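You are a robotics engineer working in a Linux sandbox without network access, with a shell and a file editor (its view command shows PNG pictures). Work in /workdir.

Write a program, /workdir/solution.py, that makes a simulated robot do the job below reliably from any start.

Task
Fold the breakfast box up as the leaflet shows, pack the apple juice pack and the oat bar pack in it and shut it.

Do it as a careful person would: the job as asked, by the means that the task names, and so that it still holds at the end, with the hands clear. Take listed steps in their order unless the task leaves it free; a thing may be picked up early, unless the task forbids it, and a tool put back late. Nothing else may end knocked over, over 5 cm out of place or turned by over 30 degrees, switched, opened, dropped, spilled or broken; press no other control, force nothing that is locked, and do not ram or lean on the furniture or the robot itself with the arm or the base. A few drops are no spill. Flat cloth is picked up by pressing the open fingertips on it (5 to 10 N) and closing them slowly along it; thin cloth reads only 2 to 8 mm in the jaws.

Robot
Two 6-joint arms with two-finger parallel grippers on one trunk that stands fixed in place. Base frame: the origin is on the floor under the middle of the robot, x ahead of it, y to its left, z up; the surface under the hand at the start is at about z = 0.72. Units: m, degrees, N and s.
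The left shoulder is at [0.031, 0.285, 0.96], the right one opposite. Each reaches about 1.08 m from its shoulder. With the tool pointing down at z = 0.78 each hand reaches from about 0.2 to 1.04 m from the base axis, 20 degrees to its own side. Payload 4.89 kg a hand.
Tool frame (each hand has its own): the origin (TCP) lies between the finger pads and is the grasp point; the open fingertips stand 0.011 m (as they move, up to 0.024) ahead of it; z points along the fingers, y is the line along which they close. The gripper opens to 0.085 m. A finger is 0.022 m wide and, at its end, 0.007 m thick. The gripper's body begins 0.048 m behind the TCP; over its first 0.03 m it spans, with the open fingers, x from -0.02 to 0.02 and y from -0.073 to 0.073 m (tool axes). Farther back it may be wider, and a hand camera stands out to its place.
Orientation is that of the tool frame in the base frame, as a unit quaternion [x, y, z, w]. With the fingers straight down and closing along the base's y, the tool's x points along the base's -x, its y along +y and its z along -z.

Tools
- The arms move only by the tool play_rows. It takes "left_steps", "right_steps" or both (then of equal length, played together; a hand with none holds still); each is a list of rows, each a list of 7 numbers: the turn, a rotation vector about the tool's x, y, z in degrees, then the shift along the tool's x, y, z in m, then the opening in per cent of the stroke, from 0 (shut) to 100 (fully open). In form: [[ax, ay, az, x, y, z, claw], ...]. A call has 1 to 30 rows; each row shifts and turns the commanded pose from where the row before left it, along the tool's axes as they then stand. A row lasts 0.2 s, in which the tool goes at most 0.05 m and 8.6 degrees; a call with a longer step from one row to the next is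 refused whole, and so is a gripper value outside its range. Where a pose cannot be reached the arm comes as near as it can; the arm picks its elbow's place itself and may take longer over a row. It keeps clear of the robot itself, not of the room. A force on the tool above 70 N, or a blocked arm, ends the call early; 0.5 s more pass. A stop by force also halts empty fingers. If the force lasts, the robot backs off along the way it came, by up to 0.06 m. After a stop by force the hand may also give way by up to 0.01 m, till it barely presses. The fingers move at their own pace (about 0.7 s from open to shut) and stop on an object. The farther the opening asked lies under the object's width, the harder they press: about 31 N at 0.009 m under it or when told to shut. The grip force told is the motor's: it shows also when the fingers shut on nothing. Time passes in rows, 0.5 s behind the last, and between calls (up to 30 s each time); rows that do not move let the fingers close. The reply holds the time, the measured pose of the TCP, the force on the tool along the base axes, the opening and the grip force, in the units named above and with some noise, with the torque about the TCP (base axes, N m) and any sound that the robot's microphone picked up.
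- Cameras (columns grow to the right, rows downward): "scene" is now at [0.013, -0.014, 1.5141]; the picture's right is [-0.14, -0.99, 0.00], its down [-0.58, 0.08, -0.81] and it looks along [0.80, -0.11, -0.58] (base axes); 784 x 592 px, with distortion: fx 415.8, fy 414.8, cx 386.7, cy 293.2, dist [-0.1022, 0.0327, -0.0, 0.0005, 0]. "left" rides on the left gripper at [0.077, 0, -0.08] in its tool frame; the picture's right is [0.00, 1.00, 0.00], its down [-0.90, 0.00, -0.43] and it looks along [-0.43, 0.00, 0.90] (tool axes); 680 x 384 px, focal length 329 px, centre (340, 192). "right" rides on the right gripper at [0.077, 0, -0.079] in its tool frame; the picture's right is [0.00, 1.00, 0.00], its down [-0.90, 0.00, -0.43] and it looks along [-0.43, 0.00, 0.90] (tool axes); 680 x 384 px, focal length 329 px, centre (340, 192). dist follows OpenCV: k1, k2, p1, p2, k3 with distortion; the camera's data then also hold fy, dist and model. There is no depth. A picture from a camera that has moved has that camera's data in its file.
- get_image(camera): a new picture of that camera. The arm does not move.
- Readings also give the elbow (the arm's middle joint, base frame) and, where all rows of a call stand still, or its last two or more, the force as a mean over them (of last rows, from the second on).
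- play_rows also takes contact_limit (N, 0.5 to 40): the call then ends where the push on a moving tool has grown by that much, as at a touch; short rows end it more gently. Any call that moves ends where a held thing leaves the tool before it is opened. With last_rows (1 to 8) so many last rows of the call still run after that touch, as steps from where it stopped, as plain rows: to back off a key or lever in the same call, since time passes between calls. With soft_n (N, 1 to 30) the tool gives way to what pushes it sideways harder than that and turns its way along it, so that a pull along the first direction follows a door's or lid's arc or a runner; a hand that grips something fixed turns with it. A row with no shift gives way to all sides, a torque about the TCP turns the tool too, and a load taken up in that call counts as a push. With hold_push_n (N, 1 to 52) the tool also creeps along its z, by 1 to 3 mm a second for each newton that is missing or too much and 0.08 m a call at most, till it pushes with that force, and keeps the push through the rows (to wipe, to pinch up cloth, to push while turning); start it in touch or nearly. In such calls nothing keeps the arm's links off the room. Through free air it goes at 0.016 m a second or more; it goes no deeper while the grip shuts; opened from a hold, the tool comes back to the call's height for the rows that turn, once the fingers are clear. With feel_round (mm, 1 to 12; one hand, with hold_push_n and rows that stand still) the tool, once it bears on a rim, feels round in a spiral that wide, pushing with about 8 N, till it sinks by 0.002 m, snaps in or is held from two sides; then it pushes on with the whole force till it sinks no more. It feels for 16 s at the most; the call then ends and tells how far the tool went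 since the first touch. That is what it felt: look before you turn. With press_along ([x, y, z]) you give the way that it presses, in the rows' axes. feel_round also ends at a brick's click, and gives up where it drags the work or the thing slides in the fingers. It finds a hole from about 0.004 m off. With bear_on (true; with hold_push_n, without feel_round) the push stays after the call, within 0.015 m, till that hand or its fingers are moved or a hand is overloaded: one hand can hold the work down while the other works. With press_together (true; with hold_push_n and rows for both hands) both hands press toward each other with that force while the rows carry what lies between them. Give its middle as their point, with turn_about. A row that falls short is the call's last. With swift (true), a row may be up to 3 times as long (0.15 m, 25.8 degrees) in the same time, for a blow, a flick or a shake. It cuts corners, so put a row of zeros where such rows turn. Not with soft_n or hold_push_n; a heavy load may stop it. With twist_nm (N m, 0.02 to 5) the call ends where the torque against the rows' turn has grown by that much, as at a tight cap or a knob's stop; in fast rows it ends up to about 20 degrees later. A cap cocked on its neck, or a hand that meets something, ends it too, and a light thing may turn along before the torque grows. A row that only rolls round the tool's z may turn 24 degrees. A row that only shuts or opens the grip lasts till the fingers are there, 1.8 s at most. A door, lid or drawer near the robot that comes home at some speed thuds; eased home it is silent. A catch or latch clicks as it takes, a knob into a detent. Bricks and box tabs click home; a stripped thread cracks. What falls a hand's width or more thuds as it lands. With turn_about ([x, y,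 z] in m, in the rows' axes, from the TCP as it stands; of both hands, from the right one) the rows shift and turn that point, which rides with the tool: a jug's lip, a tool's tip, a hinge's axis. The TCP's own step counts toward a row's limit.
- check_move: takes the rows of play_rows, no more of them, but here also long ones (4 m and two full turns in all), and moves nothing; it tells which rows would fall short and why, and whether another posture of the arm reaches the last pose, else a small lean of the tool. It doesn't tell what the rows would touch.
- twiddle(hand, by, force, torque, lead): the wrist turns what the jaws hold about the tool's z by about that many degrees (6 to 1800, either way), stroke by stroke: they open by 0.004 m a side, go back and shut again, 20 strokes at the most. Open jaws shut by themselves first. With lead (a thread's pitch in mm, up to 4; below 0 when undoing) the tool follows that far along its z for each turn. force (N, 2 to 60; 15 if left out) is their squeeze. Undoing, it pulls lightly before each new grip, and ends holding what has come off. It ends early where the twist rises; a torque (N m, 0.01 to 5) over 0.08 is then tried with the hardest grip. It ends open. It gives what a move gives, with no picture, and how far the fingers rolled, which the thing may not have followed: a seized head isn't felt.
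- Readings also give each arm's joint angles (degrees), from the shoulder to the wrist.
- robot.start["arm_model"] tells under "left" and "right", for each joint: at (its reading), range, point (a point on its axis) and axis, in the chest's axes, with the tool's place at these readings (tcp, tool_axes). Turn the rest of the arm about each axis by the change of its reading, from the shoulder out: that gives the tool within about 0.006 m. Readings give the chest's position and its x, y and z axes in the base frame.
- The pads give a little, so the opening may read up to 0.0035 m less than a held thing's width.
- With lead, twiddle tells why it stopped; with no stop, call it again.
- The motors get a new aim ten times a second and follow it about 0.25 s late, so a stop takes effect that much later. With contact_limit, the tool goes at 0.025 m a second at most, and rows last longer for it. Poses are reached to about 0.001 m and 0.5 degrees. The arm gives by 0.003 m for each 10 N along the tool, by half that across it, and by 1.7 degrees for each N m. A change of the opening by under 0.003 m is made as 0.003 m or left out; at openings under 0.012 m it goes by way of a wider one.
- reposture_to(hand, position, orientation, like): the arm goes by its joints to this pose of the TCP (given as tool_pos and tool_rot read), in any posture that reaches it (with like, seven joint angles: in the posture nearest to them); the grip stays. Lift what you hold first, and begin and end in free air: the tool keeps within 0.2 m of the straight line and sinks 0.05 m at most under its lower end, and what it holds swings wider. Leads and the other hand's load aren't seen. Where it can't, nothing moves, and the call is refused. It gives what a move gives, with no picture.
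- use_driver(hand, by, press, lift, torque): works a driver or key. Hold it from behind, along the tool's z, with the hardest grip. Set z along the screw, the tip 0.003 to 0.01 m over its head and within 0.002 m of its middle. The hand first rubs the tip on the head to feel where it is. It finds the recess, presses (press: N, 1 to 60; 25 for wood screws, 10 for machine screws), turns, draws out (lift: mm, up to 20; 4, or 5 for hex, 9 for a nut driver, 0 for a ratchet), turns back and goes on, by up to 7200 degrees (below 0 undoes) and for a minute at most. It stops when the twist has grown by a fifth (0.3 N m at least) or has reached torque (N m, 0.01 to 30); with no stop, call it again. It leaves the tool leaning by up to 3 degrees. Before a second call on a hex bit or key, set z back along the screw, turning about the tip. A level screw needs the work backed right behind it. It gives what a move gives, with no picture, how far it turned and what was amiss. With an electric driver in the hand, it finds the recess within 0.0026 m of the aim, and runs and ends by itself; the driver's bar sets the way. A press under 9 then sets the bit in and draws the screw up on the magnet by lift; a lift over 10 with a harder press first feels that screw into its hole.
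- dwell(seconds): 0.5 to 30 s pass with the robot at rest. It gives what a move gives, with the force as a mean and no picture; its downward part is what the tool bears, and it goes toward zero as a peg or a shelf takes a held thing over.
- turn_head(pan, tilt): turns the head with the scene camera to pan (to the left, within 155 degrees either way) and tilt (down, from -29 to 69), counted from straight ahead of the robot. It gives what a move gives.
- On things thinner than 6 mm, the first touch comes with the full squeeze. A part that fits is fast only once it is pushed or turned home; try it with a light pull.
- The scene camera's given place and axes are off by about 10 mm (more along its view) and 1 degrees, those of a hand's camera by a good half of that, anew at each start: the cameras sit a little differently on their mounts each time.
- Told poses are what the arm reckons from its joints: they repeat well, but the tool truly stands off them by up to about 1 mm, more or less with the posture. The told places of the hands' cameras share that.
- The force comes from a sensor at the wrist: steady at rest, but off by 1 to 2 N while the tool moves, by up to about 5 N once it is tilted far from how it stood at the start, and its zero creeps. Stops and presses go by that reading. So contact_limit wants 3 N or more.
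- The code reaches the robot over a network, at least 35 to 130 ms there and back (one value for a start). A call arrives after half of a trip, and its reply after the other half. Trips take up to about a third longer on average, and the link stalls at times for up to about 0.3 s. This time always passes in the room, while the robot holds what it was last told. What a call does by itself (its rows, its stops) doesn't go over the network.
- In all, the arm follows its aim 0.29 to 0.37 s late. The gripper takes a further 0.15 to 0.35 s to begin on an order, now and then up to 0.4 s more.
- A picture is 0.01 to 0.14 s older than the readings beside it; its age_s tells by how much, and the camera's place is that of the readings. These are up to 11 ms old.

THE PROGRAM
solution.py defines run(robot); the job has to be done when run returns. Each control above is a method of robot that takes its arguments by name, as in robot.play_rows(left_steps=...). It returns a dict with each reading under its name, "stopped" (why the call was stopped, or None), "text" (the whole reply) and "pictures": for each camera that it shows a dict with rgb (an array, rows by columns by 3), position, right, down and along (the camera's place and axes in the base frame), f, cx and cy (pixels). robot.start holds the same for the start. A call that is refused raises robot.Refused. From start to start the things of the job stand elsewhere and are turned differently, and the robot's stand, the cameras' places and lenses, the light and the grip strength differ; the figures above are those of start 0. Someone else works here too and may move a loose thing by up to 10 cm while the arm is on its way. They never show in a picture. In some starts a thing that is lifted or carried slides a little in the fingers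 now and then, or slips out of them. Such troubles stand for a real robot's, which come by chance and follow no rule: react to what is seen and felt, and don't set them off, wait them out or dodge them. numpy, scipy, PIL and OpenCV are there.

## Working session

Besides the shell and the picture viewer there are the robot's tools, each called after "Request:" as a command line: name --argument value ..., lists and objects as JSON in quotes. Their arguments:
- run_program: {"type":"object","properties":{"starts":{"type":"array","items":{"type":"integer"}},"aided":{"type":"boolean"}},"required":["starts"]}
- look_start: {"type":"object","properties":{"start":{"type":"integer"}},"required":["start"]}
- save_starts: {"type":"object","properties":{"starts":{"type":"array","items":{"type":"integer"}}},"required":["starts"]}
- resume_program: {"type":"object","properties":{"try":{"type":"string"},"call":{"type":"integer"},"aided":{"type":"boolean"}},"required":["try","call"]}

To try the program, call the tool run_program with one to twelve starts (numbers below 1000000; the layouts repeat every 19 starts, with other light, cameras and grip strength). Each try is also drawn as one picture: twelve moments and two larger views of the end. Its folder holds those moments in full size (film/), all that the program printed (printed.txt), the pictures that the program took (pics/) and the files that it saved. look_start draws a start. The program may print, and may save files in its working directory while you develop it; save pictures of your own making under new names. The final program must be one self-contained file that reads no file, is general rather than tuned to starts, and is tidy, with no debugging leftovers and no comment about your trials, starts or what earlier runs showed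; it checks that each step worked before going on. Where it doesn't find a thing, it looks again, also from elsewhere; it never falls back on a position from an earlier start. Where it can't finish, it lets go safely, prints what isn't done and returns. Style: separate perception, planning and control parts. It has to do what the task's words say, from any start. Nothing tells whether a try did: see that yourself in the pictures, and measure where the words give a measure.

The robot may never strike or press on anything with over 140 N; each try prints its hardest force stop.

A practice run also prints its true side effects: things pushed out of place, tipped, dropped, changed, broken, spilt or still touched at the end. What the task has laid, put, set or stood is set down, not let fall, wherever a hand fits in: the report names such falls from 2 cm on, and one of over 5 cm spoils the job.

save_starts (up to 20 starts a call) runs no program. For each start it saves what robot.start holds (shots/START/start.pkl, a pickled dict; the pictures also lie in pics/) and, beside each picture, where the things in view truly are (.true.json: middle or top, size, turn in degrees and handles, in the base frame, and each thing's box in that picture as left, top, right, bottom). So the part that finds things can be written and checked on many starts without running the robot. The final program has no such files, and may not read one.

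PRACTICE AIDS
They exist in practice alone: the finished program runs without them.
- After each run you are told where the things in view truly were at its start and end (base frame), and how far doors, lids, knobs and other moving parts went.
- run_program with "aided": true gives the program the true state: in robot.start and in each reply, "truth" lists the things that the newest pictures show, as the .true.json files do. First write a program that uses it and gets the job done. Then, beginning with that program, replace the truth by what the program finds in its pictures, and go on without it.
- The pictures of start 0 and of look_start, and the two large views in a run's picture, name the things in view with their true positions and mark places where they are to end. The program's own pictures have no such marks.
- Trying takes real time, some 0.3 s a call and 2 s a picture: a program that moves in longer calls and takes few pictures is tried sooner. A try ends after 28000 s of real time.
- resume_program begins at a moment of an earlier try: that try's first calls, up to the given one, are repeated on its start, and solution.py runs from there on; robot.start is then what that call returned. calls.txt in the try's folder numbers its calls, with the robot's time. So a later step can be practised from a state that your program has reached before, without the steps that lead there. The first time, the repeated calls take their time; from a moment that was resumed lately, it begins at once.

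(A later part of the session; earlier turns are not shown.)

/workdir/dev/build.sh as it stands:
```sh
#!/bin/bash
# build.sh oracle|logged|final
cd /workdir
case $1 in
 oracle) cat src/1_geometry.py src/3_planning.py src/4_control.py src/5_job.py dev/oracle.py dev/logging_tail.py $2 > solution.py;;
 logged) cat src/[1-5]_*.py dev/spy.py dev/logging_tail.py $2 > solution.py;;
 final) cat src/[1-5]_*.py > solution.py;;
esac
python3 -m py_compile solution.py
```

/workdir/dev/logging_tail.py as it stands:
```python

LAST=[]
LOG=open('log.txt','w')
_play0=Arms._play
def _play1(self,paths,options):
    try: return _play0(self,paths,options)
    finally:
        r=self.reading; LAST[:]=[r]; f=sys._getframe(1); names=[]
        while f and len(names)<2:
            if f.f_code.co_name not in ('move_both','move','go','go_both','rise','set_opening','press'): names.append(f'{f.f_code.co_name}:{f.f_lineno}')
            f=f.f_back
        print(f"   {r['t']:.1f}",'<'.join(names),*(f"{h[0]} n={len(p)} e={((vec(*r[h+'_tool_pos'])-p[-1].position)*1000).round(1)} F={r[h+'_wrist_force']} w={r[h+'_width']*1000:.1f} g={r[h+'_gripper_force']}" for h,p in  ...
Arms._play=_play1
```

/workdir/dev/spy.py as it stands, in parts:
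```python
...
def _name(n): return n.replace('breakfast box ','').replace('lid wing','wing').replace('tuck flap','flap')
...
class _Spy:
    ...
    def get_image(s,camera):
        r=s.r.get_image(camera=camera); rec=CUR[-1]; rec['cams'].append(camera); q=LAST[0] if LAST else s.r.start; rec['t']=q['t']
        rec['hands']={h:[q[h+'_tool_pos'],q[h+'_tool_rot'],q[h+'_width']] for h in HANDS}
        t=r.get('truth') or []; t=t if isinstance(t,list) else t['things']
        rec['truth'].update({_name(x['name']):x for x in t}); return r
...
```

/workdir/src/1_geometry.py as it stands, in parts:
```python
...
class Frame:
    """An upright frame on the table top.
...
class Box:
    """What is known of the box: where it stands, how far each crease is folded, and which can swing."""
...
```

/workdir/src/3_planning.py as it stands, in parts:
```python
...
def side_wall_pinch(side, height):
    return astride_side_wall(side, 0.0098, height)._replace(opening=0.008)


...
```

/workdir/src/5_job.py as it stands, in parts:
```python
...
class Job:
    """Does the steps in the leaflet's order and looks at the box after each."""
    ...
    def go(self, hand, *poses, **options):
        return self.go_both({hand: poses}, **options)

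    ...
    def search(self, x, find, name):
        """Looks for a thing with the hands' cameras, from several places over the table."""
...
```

```bash
cd /workdir && grep -n "side_wall\|press_tabs" runs/059_start32/log.txt | cut -c1-260 | head -70; echo; grep -n "side_wall\|press_tabs" runs/059_start19/log.txt | cut -c1-260 | sed -n 9,32p
```

```text
93:   212.7 hold_at:1482<fold_side_walls:1605 r n=1 e=[-0.2 -0.3 -0.5] F=[-0.1, -0.2, -0.4] w=51.4 g=0.0  
99:   222.7 hold_at:1484<fold_side_walls:1605 r n=12 e=[0.2 0.7 0.4] F=[-0.5, -0.2, -0.3] w=21.3 g=0.0  
104:   231.1 fold_side_wall:1617<fold_side_walls:1606 l n=13 e=[-0.6 -0.6 -0.4] F=[-1.0, -2.2, 0.7] w=0.0 g=13.1  
105:   232.9 fold_side_wall:1618<fold_side_walls:1606 l n=5 e=[0.6 0.4 0.2] F=[1.6, -2.3, -1.8] w=0.0 g=13.0  
106:   234.3 fold_side_wall:1619<fold_side_walls:1606 l n=3 e=[-0.5 -0.1  0.1] F=[-2.0, -2.3, -0.1] w=0.0 g=12.5  
107:   237.4 fold_side_wall:1620<fold_side_walls:1606 l n=11 e=[-1.3  0.1 -0.2] F=[-1.1, -0.2, 1.5] w=0.0 g=13.2  
108:   239.8 fold_side_wall:1617<fold_side_walls:1606 l n=8 e=[ 0.4 -0.   1. ] F=[-1.4, 0.3, 1.5] w=0.0 g=13.0  
109:   241.4 fold_side_wall:1618<fold_side_walls:1606 l n=4 e=[ 0.2 -0.1  0.3] F=[-0.9, 0.1, 1.8] w=0.0 g=13.3  
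110:   242.6 fold_side_wall:1619<fold_side_walls:1606 l n=2 e=[ 0.5 -0.1 -0.3] F=[-1.0, 0.2, 1.4] w=0.0 g=12.7  
111:   244.4 fold_side_wall:1620<fold_side_walls:1606 l n=5 e=[-0.6  0.3  0.1] F=[-1.1, 0.2, 1.8] w=0.0 g=12.5  
112:   246.1 fold_side_wall:1622<fold_side_walls:1606 l n=4 e=[ 0.2 -0.1  0.1] F=[-1.0, -0.1, 1.7] w=0.0 g=12.6  
113:246 #25 locate fold_side_wall 0.5773 0.0009 -90.0 err -1.7 -0.1 0.0 fw=92/90 bw=89/90 l=-31/-32 lfe=92/90 lbe=82/87 rfe=73/90 rbe=80/85
114:   247.8 fold_side_wall:1624<fold_side_walls:1606 l n=1 e=[-0.1  0.3  0.2] F=[-1.6, -0.1, 2.5] w=0.0 g=12.4  
115:   251.6 fold_side_wall:1625<fold_side_walls:1606 l n=15 e=[-0.  -0.5  0. ] F=[-1.5, -0.1, 1.6] w=0.0 g=12.8  
116:   256.9 fold_side_wall:1627<fold_side_walls:1606 l n=22 e=[-0.7  0.1 -0.3] F=[-1.4, 0.3, 2.0] w=72.1 g=0.2  
117:   258.9 fold_side_wall:1628<fold_side_walls:1606 l n=6 e=[ 0.3 -1.1  0.3] F=[-0.7, 0.2, 1.5] w=72.1 g=0.1  
118:   265.0 fold_side_wall:1629<fold_side_walls:1606 l n=24 e=[-0.1  0.4  1.2] F=[1.4, 0.9, -0.6] w=32.9 g=1.9  stopped in row 24 (left hand): the held thing left the tool; the commanded pose is now the measured one
119:   266.0 fold_side_wall:1629<fold_side_walls:1606 l n=1 e=[-0.1  0.4  1.2] F=[1.8, 0.9, 1.6] w=32.9 g=1.7  
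120:   269.9 fold_side_wall:1630<fold_side_walls:1606 l n=12 e=[-0.1 -1.9 -0.7] F=[0.3, -2.6, 2.7] w=19.2 g=11.0  
121:   271.4 press_tabs_home:1641<fold_side_wall:1631 l n=3 e=[ 0.2 -0.9 -0.1] F=[0.5, -6.2, 1.8] w=13.3 g=10.9  
122:   274.2 press_tabs_home:1644<fold_side_wall:1631 l n=10 e=[ 0.2 -0.4 13.9] F=[-1.7, -0.6, 32.9] w=11.2 g=8.1  
123:   275.4 press_tabs_home:1644<fold_side_wall:1631 l n=2 e=[ 0.2 -0.3 17.7] F=[-2.1, -3.1, 39.9] w=11.2 g=8.2  
124:   276.6 press_tabs_home:1644<fold_side_wall:1631 l n=2 e=[ 0.2 -0.3 21.5] F=[-3.3, -2.0, 49.1] w=11.2 g=8.2  
125:   278.4 press_tabs_home:1647<fold_side_wall:1631 l n=5 e=[ 0.1 -0.2 -0.1] F=[1.7, -5.7, 1.4] w=11.2 g=7.5  
126:   281.3 press_tabs_home:1648<fold_side_wall:1631 l n=4 e=[-0.5 -0.1  0.6] F=[1.0, 1.1, 0.4] w=25.2 g=0.0  
127:   282.7 press_tabs_home:1649<fold_side_wall:1631 l n=3 e=[ 0.3  1.2 -1.3] F=[0.6, 0.8, -0.1] w=25.2 g=0.1  
128:   284.5 fold_side_wall:1632<fold_side_walls:1606 l n=5 e=[-0.7 -0.7  1.1] F=[-0.9, -0.2, 0.6] w=0.0 g=15.6  
129:284 #26 locate fold_side_wall 0.5789 0.0016 -90.6 err -1.1 -0.4 0.4 fw=87/90 bw=89/89 l=-32/-32 lfe=82/90 lbe=82/90 low=90/90 lwt=90/69 liw=90/109 rfe=73/90 rbe=79/85
131:   290.0 hold_at:1479<fold_side_walls:1605 r n=12 e=[ 0.1 -0.7  0.2] F=[-0.8, -0.4, -0.2] w=0.0 g=17.0  
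134:   298.1 hold_at:1484<fold_side_walls:1605 l n=12 e=[-0.2 -0.2 -0. ] F=[-1.1, -0.2, 0.6] w=21.7 g=0.1  
139:   308.1 fold_side_wall:1617<fold_side_walls:1606 r n=13 e=[ 1.2 -0.7 -1. ] F=[-0.3, -0.3, 0.8] w=0.0 g=17.0  
140:   309.9 fold_side_wall:1618<fold_side_walls:1606 r n=5 e=[-0.2  0.   0.2] F=[0.7, -0.2, 0.9] w=0.0 g=17.1  
141:   311.3 fold_side_wall:1619<fold_side_walls:1606 r n=3 e=[ 0.  -0.2 -0.1] F=[-1.2, -0.6, 0.6] w=0.0 g=17.3  
142:   314.5 fold_side_wall:1620<fold_side_walls:1606 r n=11 e=[0.  1.  1.1] F=[-0.6, -1.5, -0.2] w=0.0 g=16.8  
143:   316.9 fold_side_wall:1617<fold_side_walls:1606 r n=8 e=[-0.5 -0.1 -0.5] F=[-1.7, -1.4, -0.1] w=0.0 g=16.5  
144:   318.5 fold_side_wall:1618<fold_side_walls:1606 r n=4 e=[ 0.5 -0.2  0.1] F=[-2.5, -1.3, -0.5] w=0.0 g=17.3  
145:   319.9 fold_side_wall:1619<fold_side_walls:1606 r n=2 e=[-0.1 -0.2 -0.2] F=[-0.7, -1.1, 0.5] w=0.0 g=16.4  
146:   321.7 fold_side_wall:1620<fold_side_walls:1606 r n=5 e=[ 0.1  0.1 -0.2] F=[-1.0, -1.2, 0.0] w=0.0 g=17.0  
147:   323.4 fold_side_wall:1622<fold_side_walls:1606 r n=4 e=[-0.2  0.2  0.4] F=[-1.5, -1.3, 0.2] w=0.0 g=17.0  
148:323 #29 locate fold_side_wall 0.5793 0.0010 -90.7 err -1.7 0.0 0.3 fw=90/91 bw=90/91 l=-31/-32 rfe=72/90 rbe=79/85
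149:   325.3 fold_side_wall:1624<fold_side_walls:1606 r n=1 e=[-0.  -0.6 -0.1] F=[-0.6, -1.7, 0.5] w=0.0 g=17.0  
150:   329.1 fold_side_wall:1625<fold_side_walls:1606 r n=15 e=[ 0.5  0.  -0.5] F=[-1.1, -1.9, 0.4] w=0.0 g=16.3  
151:   334.3 fold_side_wall:1627<fold_side_walls:1606 r n=22 e=[-0.7  0.6  0.5] F=[-0.7, -2.1, 0.5] w=72.4 g=0.1  
152:   337.4 fold_side_wall:1628<fold_side_walls:1606 r n=6 e=[-0.2 -0.5  0.1] F=[-0.7, -2.7, -0.4] w=72.4 g=0.1  
153:   343.1 fold_side_wall:1629<fold_side_walls:1606 r n=24 e=[0.3 0.1 0.8] F=[-0.9, 0.3, 2.2] w=33.3 g=0.9  stopped in row 24 (right hand): the held thing left the tool; the commanded pose is now the measured one
154:   344.1 fold_side_wall:1629<fold_side_walls:1606 r n=1 e=[-0.   0.1  0.6] F=[0.1, 0.0, 2.3] w=33.3 g=0.6  
155:   347.4 fold_side_wall:1630<fold_side_walls:1606 r n=12 e=[-0.3  1.9 -1. ] F=[-0.8, 6.1, 0.0] w=18.5 g=10.3  
156:   349.5 press_tabs_home:1641<fold_side_wall:1631 r n=3 e=[-0.3  1.1 -0.3] F=[-1.4, 2.3, 2.0] w=12.3 g=8.2  
157:   352.3 press_tabs_home:1644<fold_side_wall:1631 r n=10 e=[-0.3  0.6 14.2] F=[-3.1, 1.5, 32.7] w=11.5 g=6.8  
158:   353.6 press_tabs_home:1644<fold_side_wall:1631 r n=2 e=[-0.3  0.6 17.9] F=[-6.9, -0.2, 42.5] w=11.5 g=6.9  
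159:   354.8 press_tabs_home:1644<fold_side_wall:1631 r n=2 e=[-0.3  0.5 21.4] F=[-7.4, -0.4, 50.2] w=11.5 g=7.2  
160:   356.6 press_tabs_home:1647<fold_side_wall:1631 r n=5 e=[-0.6  0.4 -0.2] F=[0.1, 5.6, 3.5] w=11.2 g=6.5  
161:   359.6 press_tabs_home:1648<fold_side_wall:1631 r n=4 e=[-1.1  0.4  0.6] F=[-0.6, -0.4, 0.8] w=25.5 g=0.0  
162:   361.1 press_tabs_home:1649<fold_side_wall:1631 r n=3 e=[ 0.  -0.6 -1.1] F=[-0.5, -0.7, -0.3] w=25.5 g=0.0  
163:   362.9 fold_side_wall:1632<fold_side_walls:1606 r n=5 e=[-0.1  0.3  0.9] F=[-1.0, -0.3, -0.4] w=0.0 g=17.1  
164:363 #30 locate fold_side_wall 0.5801 0.0009 -90.6 err -0.9 -0.1 0.4 fw=89/91 bw=89/90 l=-31/-32 rfe=81/90 rbe=80/90 row=89/90 rwt=92/69 riw=90/109
165:   365.6 let_go:1436<fold_side_walls:1608 l n=1 e=[ -0.5   1.  -10.8] F=[-0.7, 0.0, -0.3] w=26.2 g=0.1  
166:   368.8 fold_side_walls:1609<run:1821 l n=12 e=[-0.1 -0.5  0.1] F=[-0.1, 0.7, -0.7] w=51.1 g=0.2  
172:   379.8 park:1414<fold_side_walls:1611 l n=16 e=[ 0.6 -0.5  0.9] F=[0.3, -0.2, -0.3] w=85.1 g=0.1 r n=16 e=[ 1.7 -0.2 -0.1] F=[-0.7, 0.2, 0.4] w=85.1 g=0.1  

131:   250.2 fold_side_wall:1619<fold_side_walls:1606 l n=2 e=[0.1 0.1 0.1] F=[1.2, 2.2, -1.1] w=0.0 g=35.0  
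132:   252.0 fold_side_wall:1620<fold_side_walls:1606 l n=5 e=[-0.7  0.4 -0.4] F=[1.1, 1.9, -0.4] w=0.0 g=35.4  
133:   253.6 fold_side_wall:1622<fold_side_walls:1606 l n=4 e=[ 0.3 -0.1  0. ] F=[1.1, 2.5, -0.9] w=0.0 g=35.4  
134:254 #32 locate fold_side_wall 0.5287 -0.0006 -90.2 err -1.3 -0.6 -0.2 fw=92/90 bw=88/90 l=-30/-32 lfe=89/89 lbe=81/86 rfe=70/90 rbe=80/85
135:   255.0 fold_side_wall:1624<fold_side_walls:1606 l n=1 e=[ 0.3  0.2 -0.2] F=[1.0, 2.9, -0.9] w=0.0 g=35.8  
136:   258.8 fold_side_wall:1625<fold_side_walls:1606 l n=15 e=[-0.3 -0.   0. ] F=[1.0, 3.1, -1.1] w=0.0 g=35.5  
137:   263.9 fold_side_wall:1627<fold_side_walls:1606 l n=22 e=[-0.  -0.3  0.6] F=[1.3, 4.2, -0.8] w=72.8 g=0.0  
138:   265.9 fold_side_wall:1628<fold_side_walls:1606 l n=6 e=[-0.1  0.3  0.2] F=[1.4, 3.5, -1.5] w=72.4 g=0.2  
139:   271.4 fold_side_wall:1629<fold_side_walls:1606 l n=24 e=[0.1 0.6 3. ] F=[-3.3, 6.2, 8.7] w=33.2 g=4.2  
140:   275.2 fold_side_wall:1630<fold_side_walls:1606 l n=12 e=[0.7 0.1 0.8] F=[1.0, -0.9, 3.0] w=16.0 g=9.5  
141:   276.6 press_tabs_home:1641<fold_side_wall:1631 l n=3 e=[0.7 0.7 0.4] F=[3.2, 3.5, 5.3] w=9.7 g=17.0  
142:   279.3 press_tabs_home:1644<fold_side_wall:1631 l n=10 e=[ 0.6  0.7 13. ] F=[-2.2, 7.2, 35.9] w=9.7 g=17.8 click, click 
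143:   280.6 press_tabs_home:1647<fold_side_wall:1631 l n=3 e=[ 0.5  0.8 -0.9] F=[2.5, 3.8, 3.6] w=9.7 g=17.5  
144:   283.4 press_tabs_home:1648<fold_side_wall:1631 l n=4 e=[-0.3 -0.1  0.6] F=[-0.9, 0.2, 1.8] w=25.6 g=0.0  
145:   284.7 press_tabs_home:1649<fold_side_wall:1631 l n=3 e=[ 0.7 -1.1 -0.7] F=[-0.8, 0.4, 0.3] w=25.6 g=0.0  
146:   286.8 fold_side_wall:1632<fold_side_walls:1606 l n=5 e=[-0.5  0.1  0.4] F=[0.7, 0.8, -0.6] w=0.0 g=35.3  
147:287 #33 locate fold_side_wall 0.5301 -0.0009 -90.9 err -1.9 -0.9 0.1 fw=83/90 bw=87/89 l=-30/-32 lfe=79/90 lbe=80/90 low=89/90 lwt=92/86 liw=90/93 rfe=67/90 rbe=80/85
149:   292.1 hold_at:1479<fold_side_walls:1605 r n=12 e=[0.1 0.4 0.4] F=[1.5, 0.3, 0.0] w=0.0 g=35.6  
152:   296.7 hold_at:1482<fold_side_walls:1605 l n=2 e=[-0.4 -0.5  0.1] F=[0.4, -0.3, 0.3] w=51.2 g=0.0  
158:   305.1 hold_at:1484<fold_side_walls:1605 l n=12 e=[-0.8 -0.2 -0.1] F=[0.1, 0.1, 0.4] w=21.1 g=0.0  
163:   312.9 fold_side_wall:1617<fold_side_walls:1606 r n=14 e=[ 0.6 -1.2 -0.4] F=[2.5, -0.2, -1.4] w=0.0 g=35.1  
164:   314.6 fold_side_wall:1618<fold_side_walls:1606 r n=5 e=[ 0.6 -0.4  0.3] F=[4.2, -0.3, -2.4] w=0.0 g=35.5  
165:   315.9 fold_side_wall:1619<fold_side_walls:1606 r n=3 e=[-1.   0.8 -0.4] F=[1.8, 0.3, -1.3] w=0.0 g=36.0  
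166:   318.9 fold_side_wall:1620<fold_side_walls:1606 r n=11 e=[-0.6 -0.6  1.1] F=[2.8, -0.3, -0.4] w=0.0 g=35.5  
```

```bash
cd /workdir && for d in $(ls runs | grep -E '^05[0-9]'); do f=runs/$d/log.txt; [ -f $f ] || continue; python3 - "$f" <<'E'
import sys,re
t=open(sys.argv[1]).read().split('\n')
g={'l':[],'r':[]}
for l in t:
    for h,w,gg in re.findall(r' ([lr]) n=\d+ e=\[[^\]]*\] F=\[[^\]]*\] w=([\d.]+) g=([\d.]+)',l):
        if float(w)==0: g[h].append(float(gg))
import numpy as np
out=[]
last=None
for l in t:
    if 'press_tabs_home' in l:
        m=re.search(r'F=\[([^\]]*)\] w=([\d.]+) g=([\d.]+)(.*)',l)
        F=np.linalg.norm([float(x) for x in m.group(1).split(',')])
        if F>20: out.append(f"F{F:.0f} w{m.group(2)} g{m.group(3)} {'C'*m.group(4).count('click')}")
if out: print(sys.argv[1][5:-8], *(f"{np.median(v):.0f}" if v else '-' for v in g.values()), '|', '; '.join(out))
E
done
```

```text
052_start16 29 26 | F35 w9.5 g7.0 CC; F33 w9.5 g12.9 CC
055_start1 17 18 | F30 w9.6 g9.8 CC; F33 w9.6 g8.1 CC
055_start18 25 24 | F35 w9.7 g7.1 CC; F36 w10.1 g7.8 CC
055_start4 25 24 | F26 w9.6 g4.8 ; F31 w9.6 g5.1 CC; F32 w9.6 g4.1 CC
055_start9 26 24 | F30 w9.6 g5.9 CC; F26 w9.6 g3.5 
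059_start19 35 34 | F37 w9.7 g17.8 CC; F27 w9.7 g4.4 CC
059_start21 28 29 | F31 w9.5 g4.9 CC; F34 w9.5 g12.1 CC
059_start26 25 23 | F33 w9.7 g7.1 CC; F29 w9.7 g6.8 CC
059_start32 12 17 | F33 w11.2 g8.1 ; F40 w11.2 g8.2 ; F49 w11.2 g8.2 ; F33 w11.5 g6.8 ; F43 w11.5 g6.9 ; F51 w11.5 g7.2 
```

```bash
cd /workdir && ls runs | tr '\n' ' '; echo; for d in $(ls runs); do f=runs/$d/log.txt; [ -f $f ] || f=runs/$d/printed.txt; python3 - "$f" <<'E'
import sys,re
t=open(sys.argv[1]).read().split('\n')
g={'l':[],'r':[]}
for l in t:
    for h,w,gg in re.findall(r' ([lr]) n=\d+ e=\[[^\]]*\] F=\[[^\]]*\] w=([\d.]+) g=([\d.]+)',l):
        if float(w)==0: g[h].append(float(gg))
import numpy as np
if g['l'] or g['r']: print(sys.argv[1][5:-8], *(f"{np.median(v):.0f}" if v else '-' for v in g.values()),end=' | ')
E
done
```

```text
002_start0 003_start17 004_start17 005_start17 006_start17 007_start17 008_start17 009_start17 010_start17 011_start17 012_start17 013_start17 014_start17 015_start17 016_start17 017_start17 018_start17 019_start17 020_start17 021_start17 022_start17 023_start17 024_start10 024_start16 024_start3 024_start5 025_start17 026_start17 027_start17 028_start17 029_start17 030_start17 031_start17 032_start17 033_start17 034_start17 035_start17 036_start17 037_start17 038_start17 039_start17 040_start17 041_start17 042_start17 043_start17 044_start17 045_start17 046_start17 047_start17 048_start17 049_start17 050_start1 050_start16 050_start18 050_start4 051_start1 051_start16 051_start18 052_start16 052_start18 053_start16 053_start17 053_start18 054_start18 054_start3 054_start5 054_start8 055_start1 055_start18 055_start4 055_start9 057_start19 057_start21 057_start25 057_start26 057_start29 057_start30 057_start31 057_start32 057_start33 057_start34 058_start19 058_start21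 058_start26 058_start32 059_start19 059_start21 059_start26 059_start32 
051_start1 17 17 | 051_start16 28 28 | 051_start18 26 24 | 052_start16 29 26 | 052_start18 25 24 | 053_start18 26 26 | 054_start18 24 20 | 055_start1 17 18 | 055_start18 25 24 | 055_start4 25 24 | 055_start9 26 24 | 059_start19 35 34 | 059_start21 28 29 | 059_start26 25 23 | 059_start32 12 17 | 
```

```bash
cd /workdir && sed -n 1,3p runs/059_start32/calls.txt | cut -c1-200; grep -n "" runs/059_start32/calls.txt | awk -F: '$1>170 && $1<215' | cut -c1-120
```

```text
1 2.8 s play_rows
2 4.0 s turn_head
3 4.1 s get_image
171:171 269.9 s play_rows
172:172 271.4 s play_rows
173:173 274.2 s play_rows
174:174 275.4 s play_rows
175:175 276.6 s play_rows
176:176 278.4 s play_rows
177:177 281.3 s play_rows
178:178 282.7 s play_rows
179:179 284.5 s play_rows
180:180 284.7 s get_image
181:181 284.9 s get_image
182:182 285.0 s get_image
183:183 286.7 s play_rows
184:184 290.0 s play_rows
185:185 293.1 s play_rows
186:186 293.3 s get_image
187:187 293.4 s get_image
188:188 293.6 s get_image
189:189 298.1 s play_rows
190:190 299.1 s play_rows
191:191 300.5 s play_rows
192:192 303.0 s play_rows
193:193 303.1 s get_image
194:194 303.2 s get_image
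195:195 303.4 s get_image
196:196 308.1 s play_rows
197:197 309.9 s play_rows
198:198 311.3 s play_rows
199:199 314.5 s play_rows
200:200 316.9 s play_rows
201:201 318.5 s play_rows
202:202 319.9 s play_rows
203:203 321.7 s play_rows
204:204 323.4 s play_rows
205:205 323.5 s get_image
206:206 323.7 s get_image
207:207 324.0 s get_image
208:208 325.3 s play_rows
209:209 329.1 s play_rows
210:210 334.3 s play_rows
211:211 337.4 s play_rows
212:212 343.1 s play_rows
213:213 344.1 s play_rows
214:214 347.4 s play_rows
```

```bash
cd /workdir && cat > tmp/x.py <<'E'

def truth(robot,*names):
    t=robot.get_image(camera='scene')['truth']; t=t if isinstance(t,list) else t['things']
    T={_name(x['name']):x for x in t}
    print('   truth',*(f"{n}={T[n]['now']:.1f}" for n in names if n in T),file=LOG,flush=True)
def run(robot):
    job=Job(robot); job.box=Box(Frame(0.5773,0.0009,-90.0))
    job.arms.aim['left']=job.arms.aim['left']._replace(opening=0.0135)
    hand,side='left',-1
    N=('left outer wall','left wall top','left inner wall','left front ear','left back ear')
    truth(robot,*N)
    job.go(hand, side_wall_pinch(side, 0.0255)._replace(opening=0.0), settle=2); truth(robot,*N)
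    job.go(hand, side_wall_pinch(side, 0.014)._replace(opening=0.0), step=0.003, settle=2); truth(robot,*N)
    for h in (0.008,0.002,-0.002,-0.006):
        job.go(hand, side_wall_pinch(side, h)._replace(opening=0.0), step=0.003); truth(robot,*N)
E
bash dev/build.sh logged tmp/x.py
```

```text
(no output)
```

Request:
resume_program --try "059_start32" --call 171 --aided true

```text
start 32: the program ran to its end; ended at 280 s after 13 calls; force stops 0; side effects: togo is still touched; togo left side is still touched; togo left roll is still touched; togo left inner is still touched; picture: runs/060_start32/film.png
truly, at the start (base frame, m): breakfast box middle [0.674, 0.076, 0.721], turned -56.0 degrees; apple juice pack middle [0.911, 0.388, 0.736], turned 95.0 degrees; breakfast box inside top [0.677, 0.078, 0.723], turned -56.0 degrees; oat bar pack middle [0.933, -0.168, 0.729], turned 74.0 degrees; breakfast box right inner wall middle [0.786, -0.093, 0.721], turned to 0.0 degrees (shut 90.0, open 0.0); breakfast box right front ear middle [0.661, -0.072, 0.721], turned to -0.0 degrees (shut 90.0, open 0.0); breakfast box right wall top middle [0.765, -0.062, 0.721], turned to 0.0 degrees (shut 90.0, open 0.0); breakfast box left inner wall middle [0.561, 0.245, 0.721], turned to 0.0 degrees (shut 90.0, open 0.0); breakfast box left wall top middle [0.582, 0.214, 0.721], turned to 0.0 degrees (shut 90.0, open 0.0); breakfast box right outer wall middle [0.744, -0.03, 0.721], turned to -0.0 degrees (shut 90.0, open 0.0); breakfast box left back ear middle [0.686, 0.224, 0.721], turned to 0.0 degrees (shut 90.0, open 0.0); breakfast box left outer wall middle [0.603, 0.183, 0.721], turned to -0.0 degrees (shut 90.0, open 0.0); breakfast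 box left lid wing middle [0.769, 0.269, 0.721], turned to 0.0 degrees (shut 90.0, open 0.0); hopper lid middle [0.635, 0.55, 0.733], turned -80.0 degrees; green hopper middle [0.74, 0.565, 0.767], turned -83.0 degrees; breakfast box left front ear middle [0.532, 0.122, 0.721], turned to -0.0 degrees (shut 90.0, open 0.0)
truly, at the end (base frame, m): breakfast box middle [0.58, 0.002, 0.721], turned -91.0 degrees; apple juice pack middle [0.911, 0.388, 0.736], turned 95.0 degrees; breakfast box inside top [0.584, 0.002, 0.723], turned -91.0 degrees; oat bar pack middle [0.933, -0.168, 0.729], turned 74.0 degrees; breakfast box left outer wall middle [0.581, 0.095, 0.756], turned to 90.1 degrees (shut 90.0, open 0.0); breakfast box left inner wall middle [0.581, 0.088, 0.757], turned to 93.2 degrees (shut 90.0, open 0.0); breakfast box left back ear middle [0.614, 0.091, 0.755], turned to 89.7 degrees (shut 90.0, open 0.0); breakfast box left front ear middle [0.549, 0.092, 0.755], turned to 89.7 degrees (shut 90.0, open 0.0); breakfast box left wall top middle [0.581, 0.091, 0.791], turned to 87.2 degrees (shut 90.0, open 0.0); breakfast box right back ear middle [0.612, -0.091, 0.755], turned to 84.9 degrees (shut 90.0, open 0.0); breakfast box right front ear middle [0.547, -0.088, 0.755], turned to 89.9 degrees (shut 90.0, open 0.0); breakfast box back wall middle [0.64, 0.001, 0.756], turned to 89.4 degrees (shut 90.0, open 0.0); breakfast box front wall middle [0.521, 0.002, 0.756], turned to 89.8 degrees (shut 90.0, open 0.0); breakfast box right outer wall middle [0.579, -0.126, 0.721], turned to 0.0 degrees (shut 90.0, open 0.0); breakfast box right wall top middle [0.579, -0.164, 0.722], turned to 0.1 degrees (shut 90.0, open 0.0); breakfast box left lid wing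 middle [0.672, 0.109, 0.839], turned to 0.0 degrees (shut 90.0, open 0.0)
truly, parts that move: breakfast box right inner wall turns from 90 (shut) to 0 (open) degrees: 0 at the start, 0 to 0 on the way, 0 at the end; breakfast box right front ear turns from 90 (shut) to 0 (open) degrees: -0 at the start, -68.5 to 153.8 on the way, 89.9 at the end; breakfast box right wall top turns from 90 (shut) to 0 (open) degrees: 0 at the start, 0 to 0.2 on the way, 0.1 at the end; breakfast box left inner wall turns from 90 (shut) to 0 (open) degrees: 0 at the start, 0 to 109.2 on the way, 93.2 at the end; breakfast box left wall top turns from 90 (shut) to 0 (open) degrees: 0 at the start, 0 to 99.2 on the way, 87.2 at the end; breakfast box right outer wall turns from 90 (shut) to 0 (open) degrees: -0 at the start, -0 to -0 on the way, 0 at the end; breakfast box left back ear turns from 90 (shut) to 0 (open) degrees: 0 at the start, -70.4 to 149.3 on the way, 89.7 at the end; breakfast box left outer wall turns from 90 (shut) to 0 (open) degrees: -0 at the start, -0 to 90.3 on the way, 90.1 at the end
```

```bash
cd /workdir && cat runs/060_start32/log.txt | cut -c1-200
```

```text
   truth left outer wall=89.2 left wall top=79.9 left inner wall=89.2 left front ear=89.5 left back ear=89.5
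   271.5 run:1895<<module>:74 l n=3 e=[-0.2  0.6  0.3] F=[0.0, -1.4, 2.1] w=9.5 g=19.1  
   truth left outer wall=90.2 left wall top=70.9 left inner wall=109.2 left front ear=89.8 left back ear=89.8
   273.7 run:1896<<module>:74 l n=6 e=[-0.1  0.6 10.4] F=[-5.2, 3.9, 26.7] w=9.5 g=19.2 click, click 
   truth left outer wall=90.3 left wall top=80.6 left inner wall=99.7 left front ear=89.9 left back ear=89.9
   275.2 run:1898<<module>:74 l n=3 e=[ 0.7  0.8 12.3] F=[-4.1, 2.0, 29.0] w=9.5 g=19.9  
   truth left outer wall=90.3 left wall top=81.6 left inner wall=98.7 left front ear=89.8 left back ear=89.8
   276.8 run:1898<<module>:74 l n=3 e=[ 1.3  0.6 12.7] F=[-2.0, 4.5, 29.5] w=9.5 g=19.5  
   truth left outer wall=90.3 left wall top=83.0 left inner wall=97.4 left front ear=89.9 left back ear=89.9
   278.1 run:1898<<module>:74 l n=2 e=[ 1.2  0.8 13.7] F=[-0.2, 5.3, 31.6] w=9.5 g=19.6  
   truth left outer wall=90.3 left wall top=84.1 left inner wall=96.3 left front ear=89.8 left back ear=89.9
   279.5 run:1898<<module>:74 l n=2 e=[ 1.2  0.7 16.9] F=[-1.4, 3.1, 37.8] w=9.5 g=19.8  
   truth left outer wall=90.1 left wall top=87.0 left inner wall=93.4 left front ear=89.7 left back ear=89.7
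```

```bash
cd /workdir && for s in 32 19; do grep -E "^[0-9]+ #" runs/059_start$s/log.txt | grep locate | cut -c1-190 | awk '{ $3=""; $5=""; $6=""; $7=""; $8=""; print}' ; echo; done; tail -5 runs/059_start32/log.txt | cut -c1-700
```

```text
23 #8  drag_blank     -1.3 -1.0 -0.2
31 #9  slide     -1.4 -1.6 0.2
34 #10  drag_blank     -1.1 -1.7 0.3
39 #11  slide     -0.6 -1.7 -0.3
43 #12  get_under_lid     -0.9 -0.9 -0.3
63 #13  get_under_lid     -0.1 -0.5 -0.3 bw=33/33 l=1/1
73 #14  fold_back_wall     -1.0 -1.3 -0.3 bw=33/33 l=2/1
97 #15  fold_back_wall     -0.9 -1.3 -0.3 bw=88/89 l=-30/-31 lbe=-42/-39 rbe=-37/-35
106 #16  hold_at     -1.0 -1.2 -0.3 bw=88/89 l=-31/-31 lbe=-40/-39 rbe=-35/-35
127 #17  fold_front_wall     -0.9 -0.5 0.4 fw=93/93 bw=87/87 l=-31/-31 lfe=-36/-37 lbe=-39/-39 rfe=-38 rbe=-35/-35
135 #18  hold_at     -1.1 -1.1 0.5 fw=92/93 bw=86/87 l=-30/-32 lfe=-36/-37 lbe=-39 rfe=-39/-37 rbe=-38/-35
164 #19  fold_ear_pair     -1.8 -1.0 0.2 fw=80/85 bw=82/83 l=-30/-31 lfe=-34/-37 lbe=-39 rfe=89/90 rbe=82/85
171 #20  reach     -1.1 -1.5 0.1 fw=82/85 bw=83/83 l=-31/-31 lfe=-36/-37 lbe=-39/-39 rfe=85/90 rbe=83/85
179 #21  hold_at     -1.4 -1.5 0.0 fw=79/85 bw=83/83 l=-31/-31 lfe=-36/-37 lbe=-41/-39 rfe=81/90 rbe=82/85
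208 #22  fold_ear_pair     -1.0 -1.3 -0.0 fw=80/85 bw=81/82 l=-31/-32 lfe=90/90 lbe=83/87 rfe=75/90 rbe=81/85
219 #23  slide     -1.0 -1.0 0.1 fw=82/85 bw=81/81 l=-32/-32 lfe=91/90 lbe=82/87 rfe=73/90 rbe=82/85
227 #24  hold_at     -1.5 -0.4 -0.1 fw=83/85 bw=81/81 l=-32/-32 lfe=92/90 lbe=82/87 rfe=72/90 rbe=80/85
246 #25  fold_side_wall     -1.7 -0.1 0.0 fw=92/90 bw=89/90 l=-31/-32 lfe=92/90 lbe=82/87 rfe=73/90 rbe=80/85
284 #26  fold_side_wall     -1.1 -0.4 0.4 fw=87/90 bw=89/89 l=-32/-32 lfe=82/90 lbe=82/90 low=90/90 lwt=90/69 liw=90/109 rfe=73/90 rbe=79/85
293 #27  reach     -0.4 -1.3 0.3 fw=88/90 bw=89/89 l=-31/-32 rfe=73/90 rbe=80/85
303 #28  hold_at     -0.5 -0.9 0.5 fw=88/90 bw=87/88 l=-31/-32 rfe=72/90 rbe=80/85
323 #29  fold_side_wall     -1.7 0.0 0.3 fw=90/91 bw=90/91 l=-31/-32 rfe=72/90 rbe=79/85
363 #30  fold_side_wall     -0.9 -0.1 0.4 fw=89/91 bw=89/90 l=-31/-32 rfe=81/90 rbe=80/90 row=89/90 rwt=92/69 riw=90/109
375 #31  slide     -1.4 -1.1 0.1 l=-33/-33
396 #39  put_in_box     -1.8 -1.0 0.1 l=-39/-33
402 #40  reach     -1.5 -1.0 0.0 l=-40/-33
440 #50  put_in_box     -1.4 0.1 0.3 l=-40
446 #51  reach     -1.7 0.0 0.5 l=-39/-33
461 #54  fold_wings     -1.4 0.2 0.2 l=-39

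48 #15  drag_blank     -1.4 0.7 -0.6
58 #16  slide     -0.8 0.2 -0.2
59 #17  drag_blank     -0.7 0.1 -0.2
64 #18  slide     -0.2 -0.0 -0.4
68 #19  get_under_lid     -0.2 -0.4 -0.2
85 #20  get_under_lid     -1.1 -1.1 -0.2 bw=34/33 l=1/1
94 #21  fold_back_wall     -0.6 -1.2 -0.0 bw=34/33 l=0/1
117 #22  fold_back_wall     -1.0 -0.2 0.1 bw=88/88 l=-31/-31 lbe=-41/-39 rbe=-37/-35
124 #23  hold_at     -0.8 -0.2 0.1 bw=88/88 l=-31/-31 lbe=-39/-39 rbe=-37/-35
144 #24  fold_front_wall     -0.5 -0.4 -0.1 fw=92/93 bw=86/87 l=-31/-31 lfe=-37/-37 lbe=-39/-39 rfe=-39 rbe=-37/-35
151 #25  hold_at     -0.5 -0.2 -0.2 fw=92/93 bw=87/87 l=-31/-31 lfe=-37/-37 lbe=-39 rfe=-39/-37 rbe=-37/-35
178 #26  fold_ear_pair     -0.2 -0.3 -0.5 fw=83/85 bw=82/82 l=-31/-31 lfe=-36/-37 lbe=-40 rfe=85/90 rbe=83/85
184 #27  reach     -0.6 -0.3 -0.4 fw=83/85 bw=82/82 l=-31/-31 lfe=-37/-37 lbe=-39/-39 rfe=81/90 rbe=81/85
190 #28  hold_at     -1.9 -0.3 -0.6 fw=83/85 bw=81/82 l=-31/-31 lfe=-38/-37 lbe=-41/-39 rfe=77/90 rbe=81/85
218 #29  fold_ear_pair     -1.8 -0.1 -0.6 fw=83/86 bw=81/82 l=-30/-32 lfe=89/89 lbe=83/86 rfe=73/90 rbe=80/85
228 #30  slide     -1.4 -0.0 -0.2 fw=84/86 bw=81/82 l=-31/-32 lfe=89/89 lbe=82/86 rfe=72/90 rbe=81/85
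235 #31  hold_at     -1.3 -0.2 -0.3 fw=84/86 bw=81/82 l=-31/-32 lfe=89/89 lbe=82/86 rfe=70/90 rbe=81/85
254 #32  fold_side_wall     -1.3 -0.6 -0.2 fw=92/90 bw=88/90 l=-30/-32 lfe=89/89 lbe=81/86 rfe=70/90 rbe=80/85
287 #33  fold_side_wall     -1.9 -0.9 0.1 fw=83/90 bw=87/89 l=-30/-32 lfe=79/90 lbe=80/90 low=89/90 lwt=92/86 liw=90/93 rfe=67/90 rbe=80/85
295 #34  reach     -0.6 -0.3 -0.1 fw=85/90 bw=88/89 l=-31/-32 rfe=66/90 rbe=79/85
302 #35  slide     -0.2 -0.5 -0.3 fw=84/90 bw=89/89 l=-31/-32 rfe=64/90 rbe=79/85
309 #36  hold_at     -0.5 -0.7 -0.1 fw=88/90 bw=88/89 l=-31/-32 rfe=64/90 rbe=79/85
327 #37  fold_side_wall     0.1 -1.2 -0.4 fw=89/90 bw=90/90 l=-31/-32 rfe=64/90 rbe=79/85
361 #38  fold_side_wall     -1.2 -0.2 -0.3 fw=88/90 bw=89/90 l=-31/-32 rfe=80/90 rbe=80/90 row=88/90 rwt=95/89 riw=92/91
372 #39  slide     -1.0 -0.8 -0.3 l=-33/-33
393 #47  put_in_box     -1.8 -0.8 -0.4 l=-38
400 #48  reach     -1.8 -0.7 -0.6 l=-39/-33
437 #58  put_in_box     -1.5 -1.3 -0.4 l=-38/-33
443 #59  reach     -1.9 -1.5 -0.1 l=-37/-33
458 #62  fold_wings     -1.5 -0.5 -0.4 l=-38
462 #63  reach     -0.3 -0.2 -0.4 l=-33/-33
482 #64  fold_wings     0.1 -0.5 -0.8 l=-37/-38 rw=88/89
486 #65  reach     -0.2 -0.9 -0.3 l=-37/-38 rw=88/89
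506 #66  fold_wings     -0.8 -0.2 -0.5 l=-38/-37 lw=88/91 rw=87/89
510 #67  reach     -1.8 -0.1 -0.4 l=-38/-37 lw=89/91 rw=87/89
515 #68  shut_lid     -1.7 -0.3 -0.4 l=-38/-37 lw=88/91 rw=87/89
535 #69  fold_flap     -1.5 -0.9 -0.4 l=-38/-37 f=53/52 lw=88/91 rw=87/89
567 #70  shut_lid     -1.3 -0.8 -0.4 l=101/91 f=85 lw=82/91 rw=82/89

456 #53 find_pack pack_juice app ['left'] 0.6203 -0.0062 270.0 roll 0 err -3.7 -3.2 1.0
   460.9 park:1414<pack_juice:1752 l n=17 e=[0.7 0.7 0.1] F=[-0.1, 0.0, -0.4] w=85.1 g=0.1 r n=17 e=[0.1 0.7 0.5] F=[-0.7, -0.1, 0.3] w=85.1 g=0.1  
461 #54 locate fold_wings 0.6366 -0.0008 -90.8 err -1.4 0.2 0.2 l=-39
   464.9 reach:1407<fold_wings:1761 l n=14 e=[24.9 50.7 38.9] F=[-1.2, -2.2, 0.9] w=38.1 g=0.0 r n=14 e=[ 0.4 -1.3 -1.4] F=[-1.0, -0.9, 1.9] w=0.0 g=15.4   left hand out of reach, approached as far as the arm can: row 12 (row 12: joint 3 at its end (1 is at the shoulder); short by 0.01 m and 2.0 degrees)
   466.6 let_go:1436<withdraw:1812 l n=1 e=[ -1.9  -0.4 -18.6] F=[-1.9, -2.0, 0.7] w=42.7 g=0.1   left hand out of reach, approached as far as the arm can: row 1 (row 1: joint 3 at its end (1 is at the shoulder); short by 0.019 m and 0.0 degrees)
```

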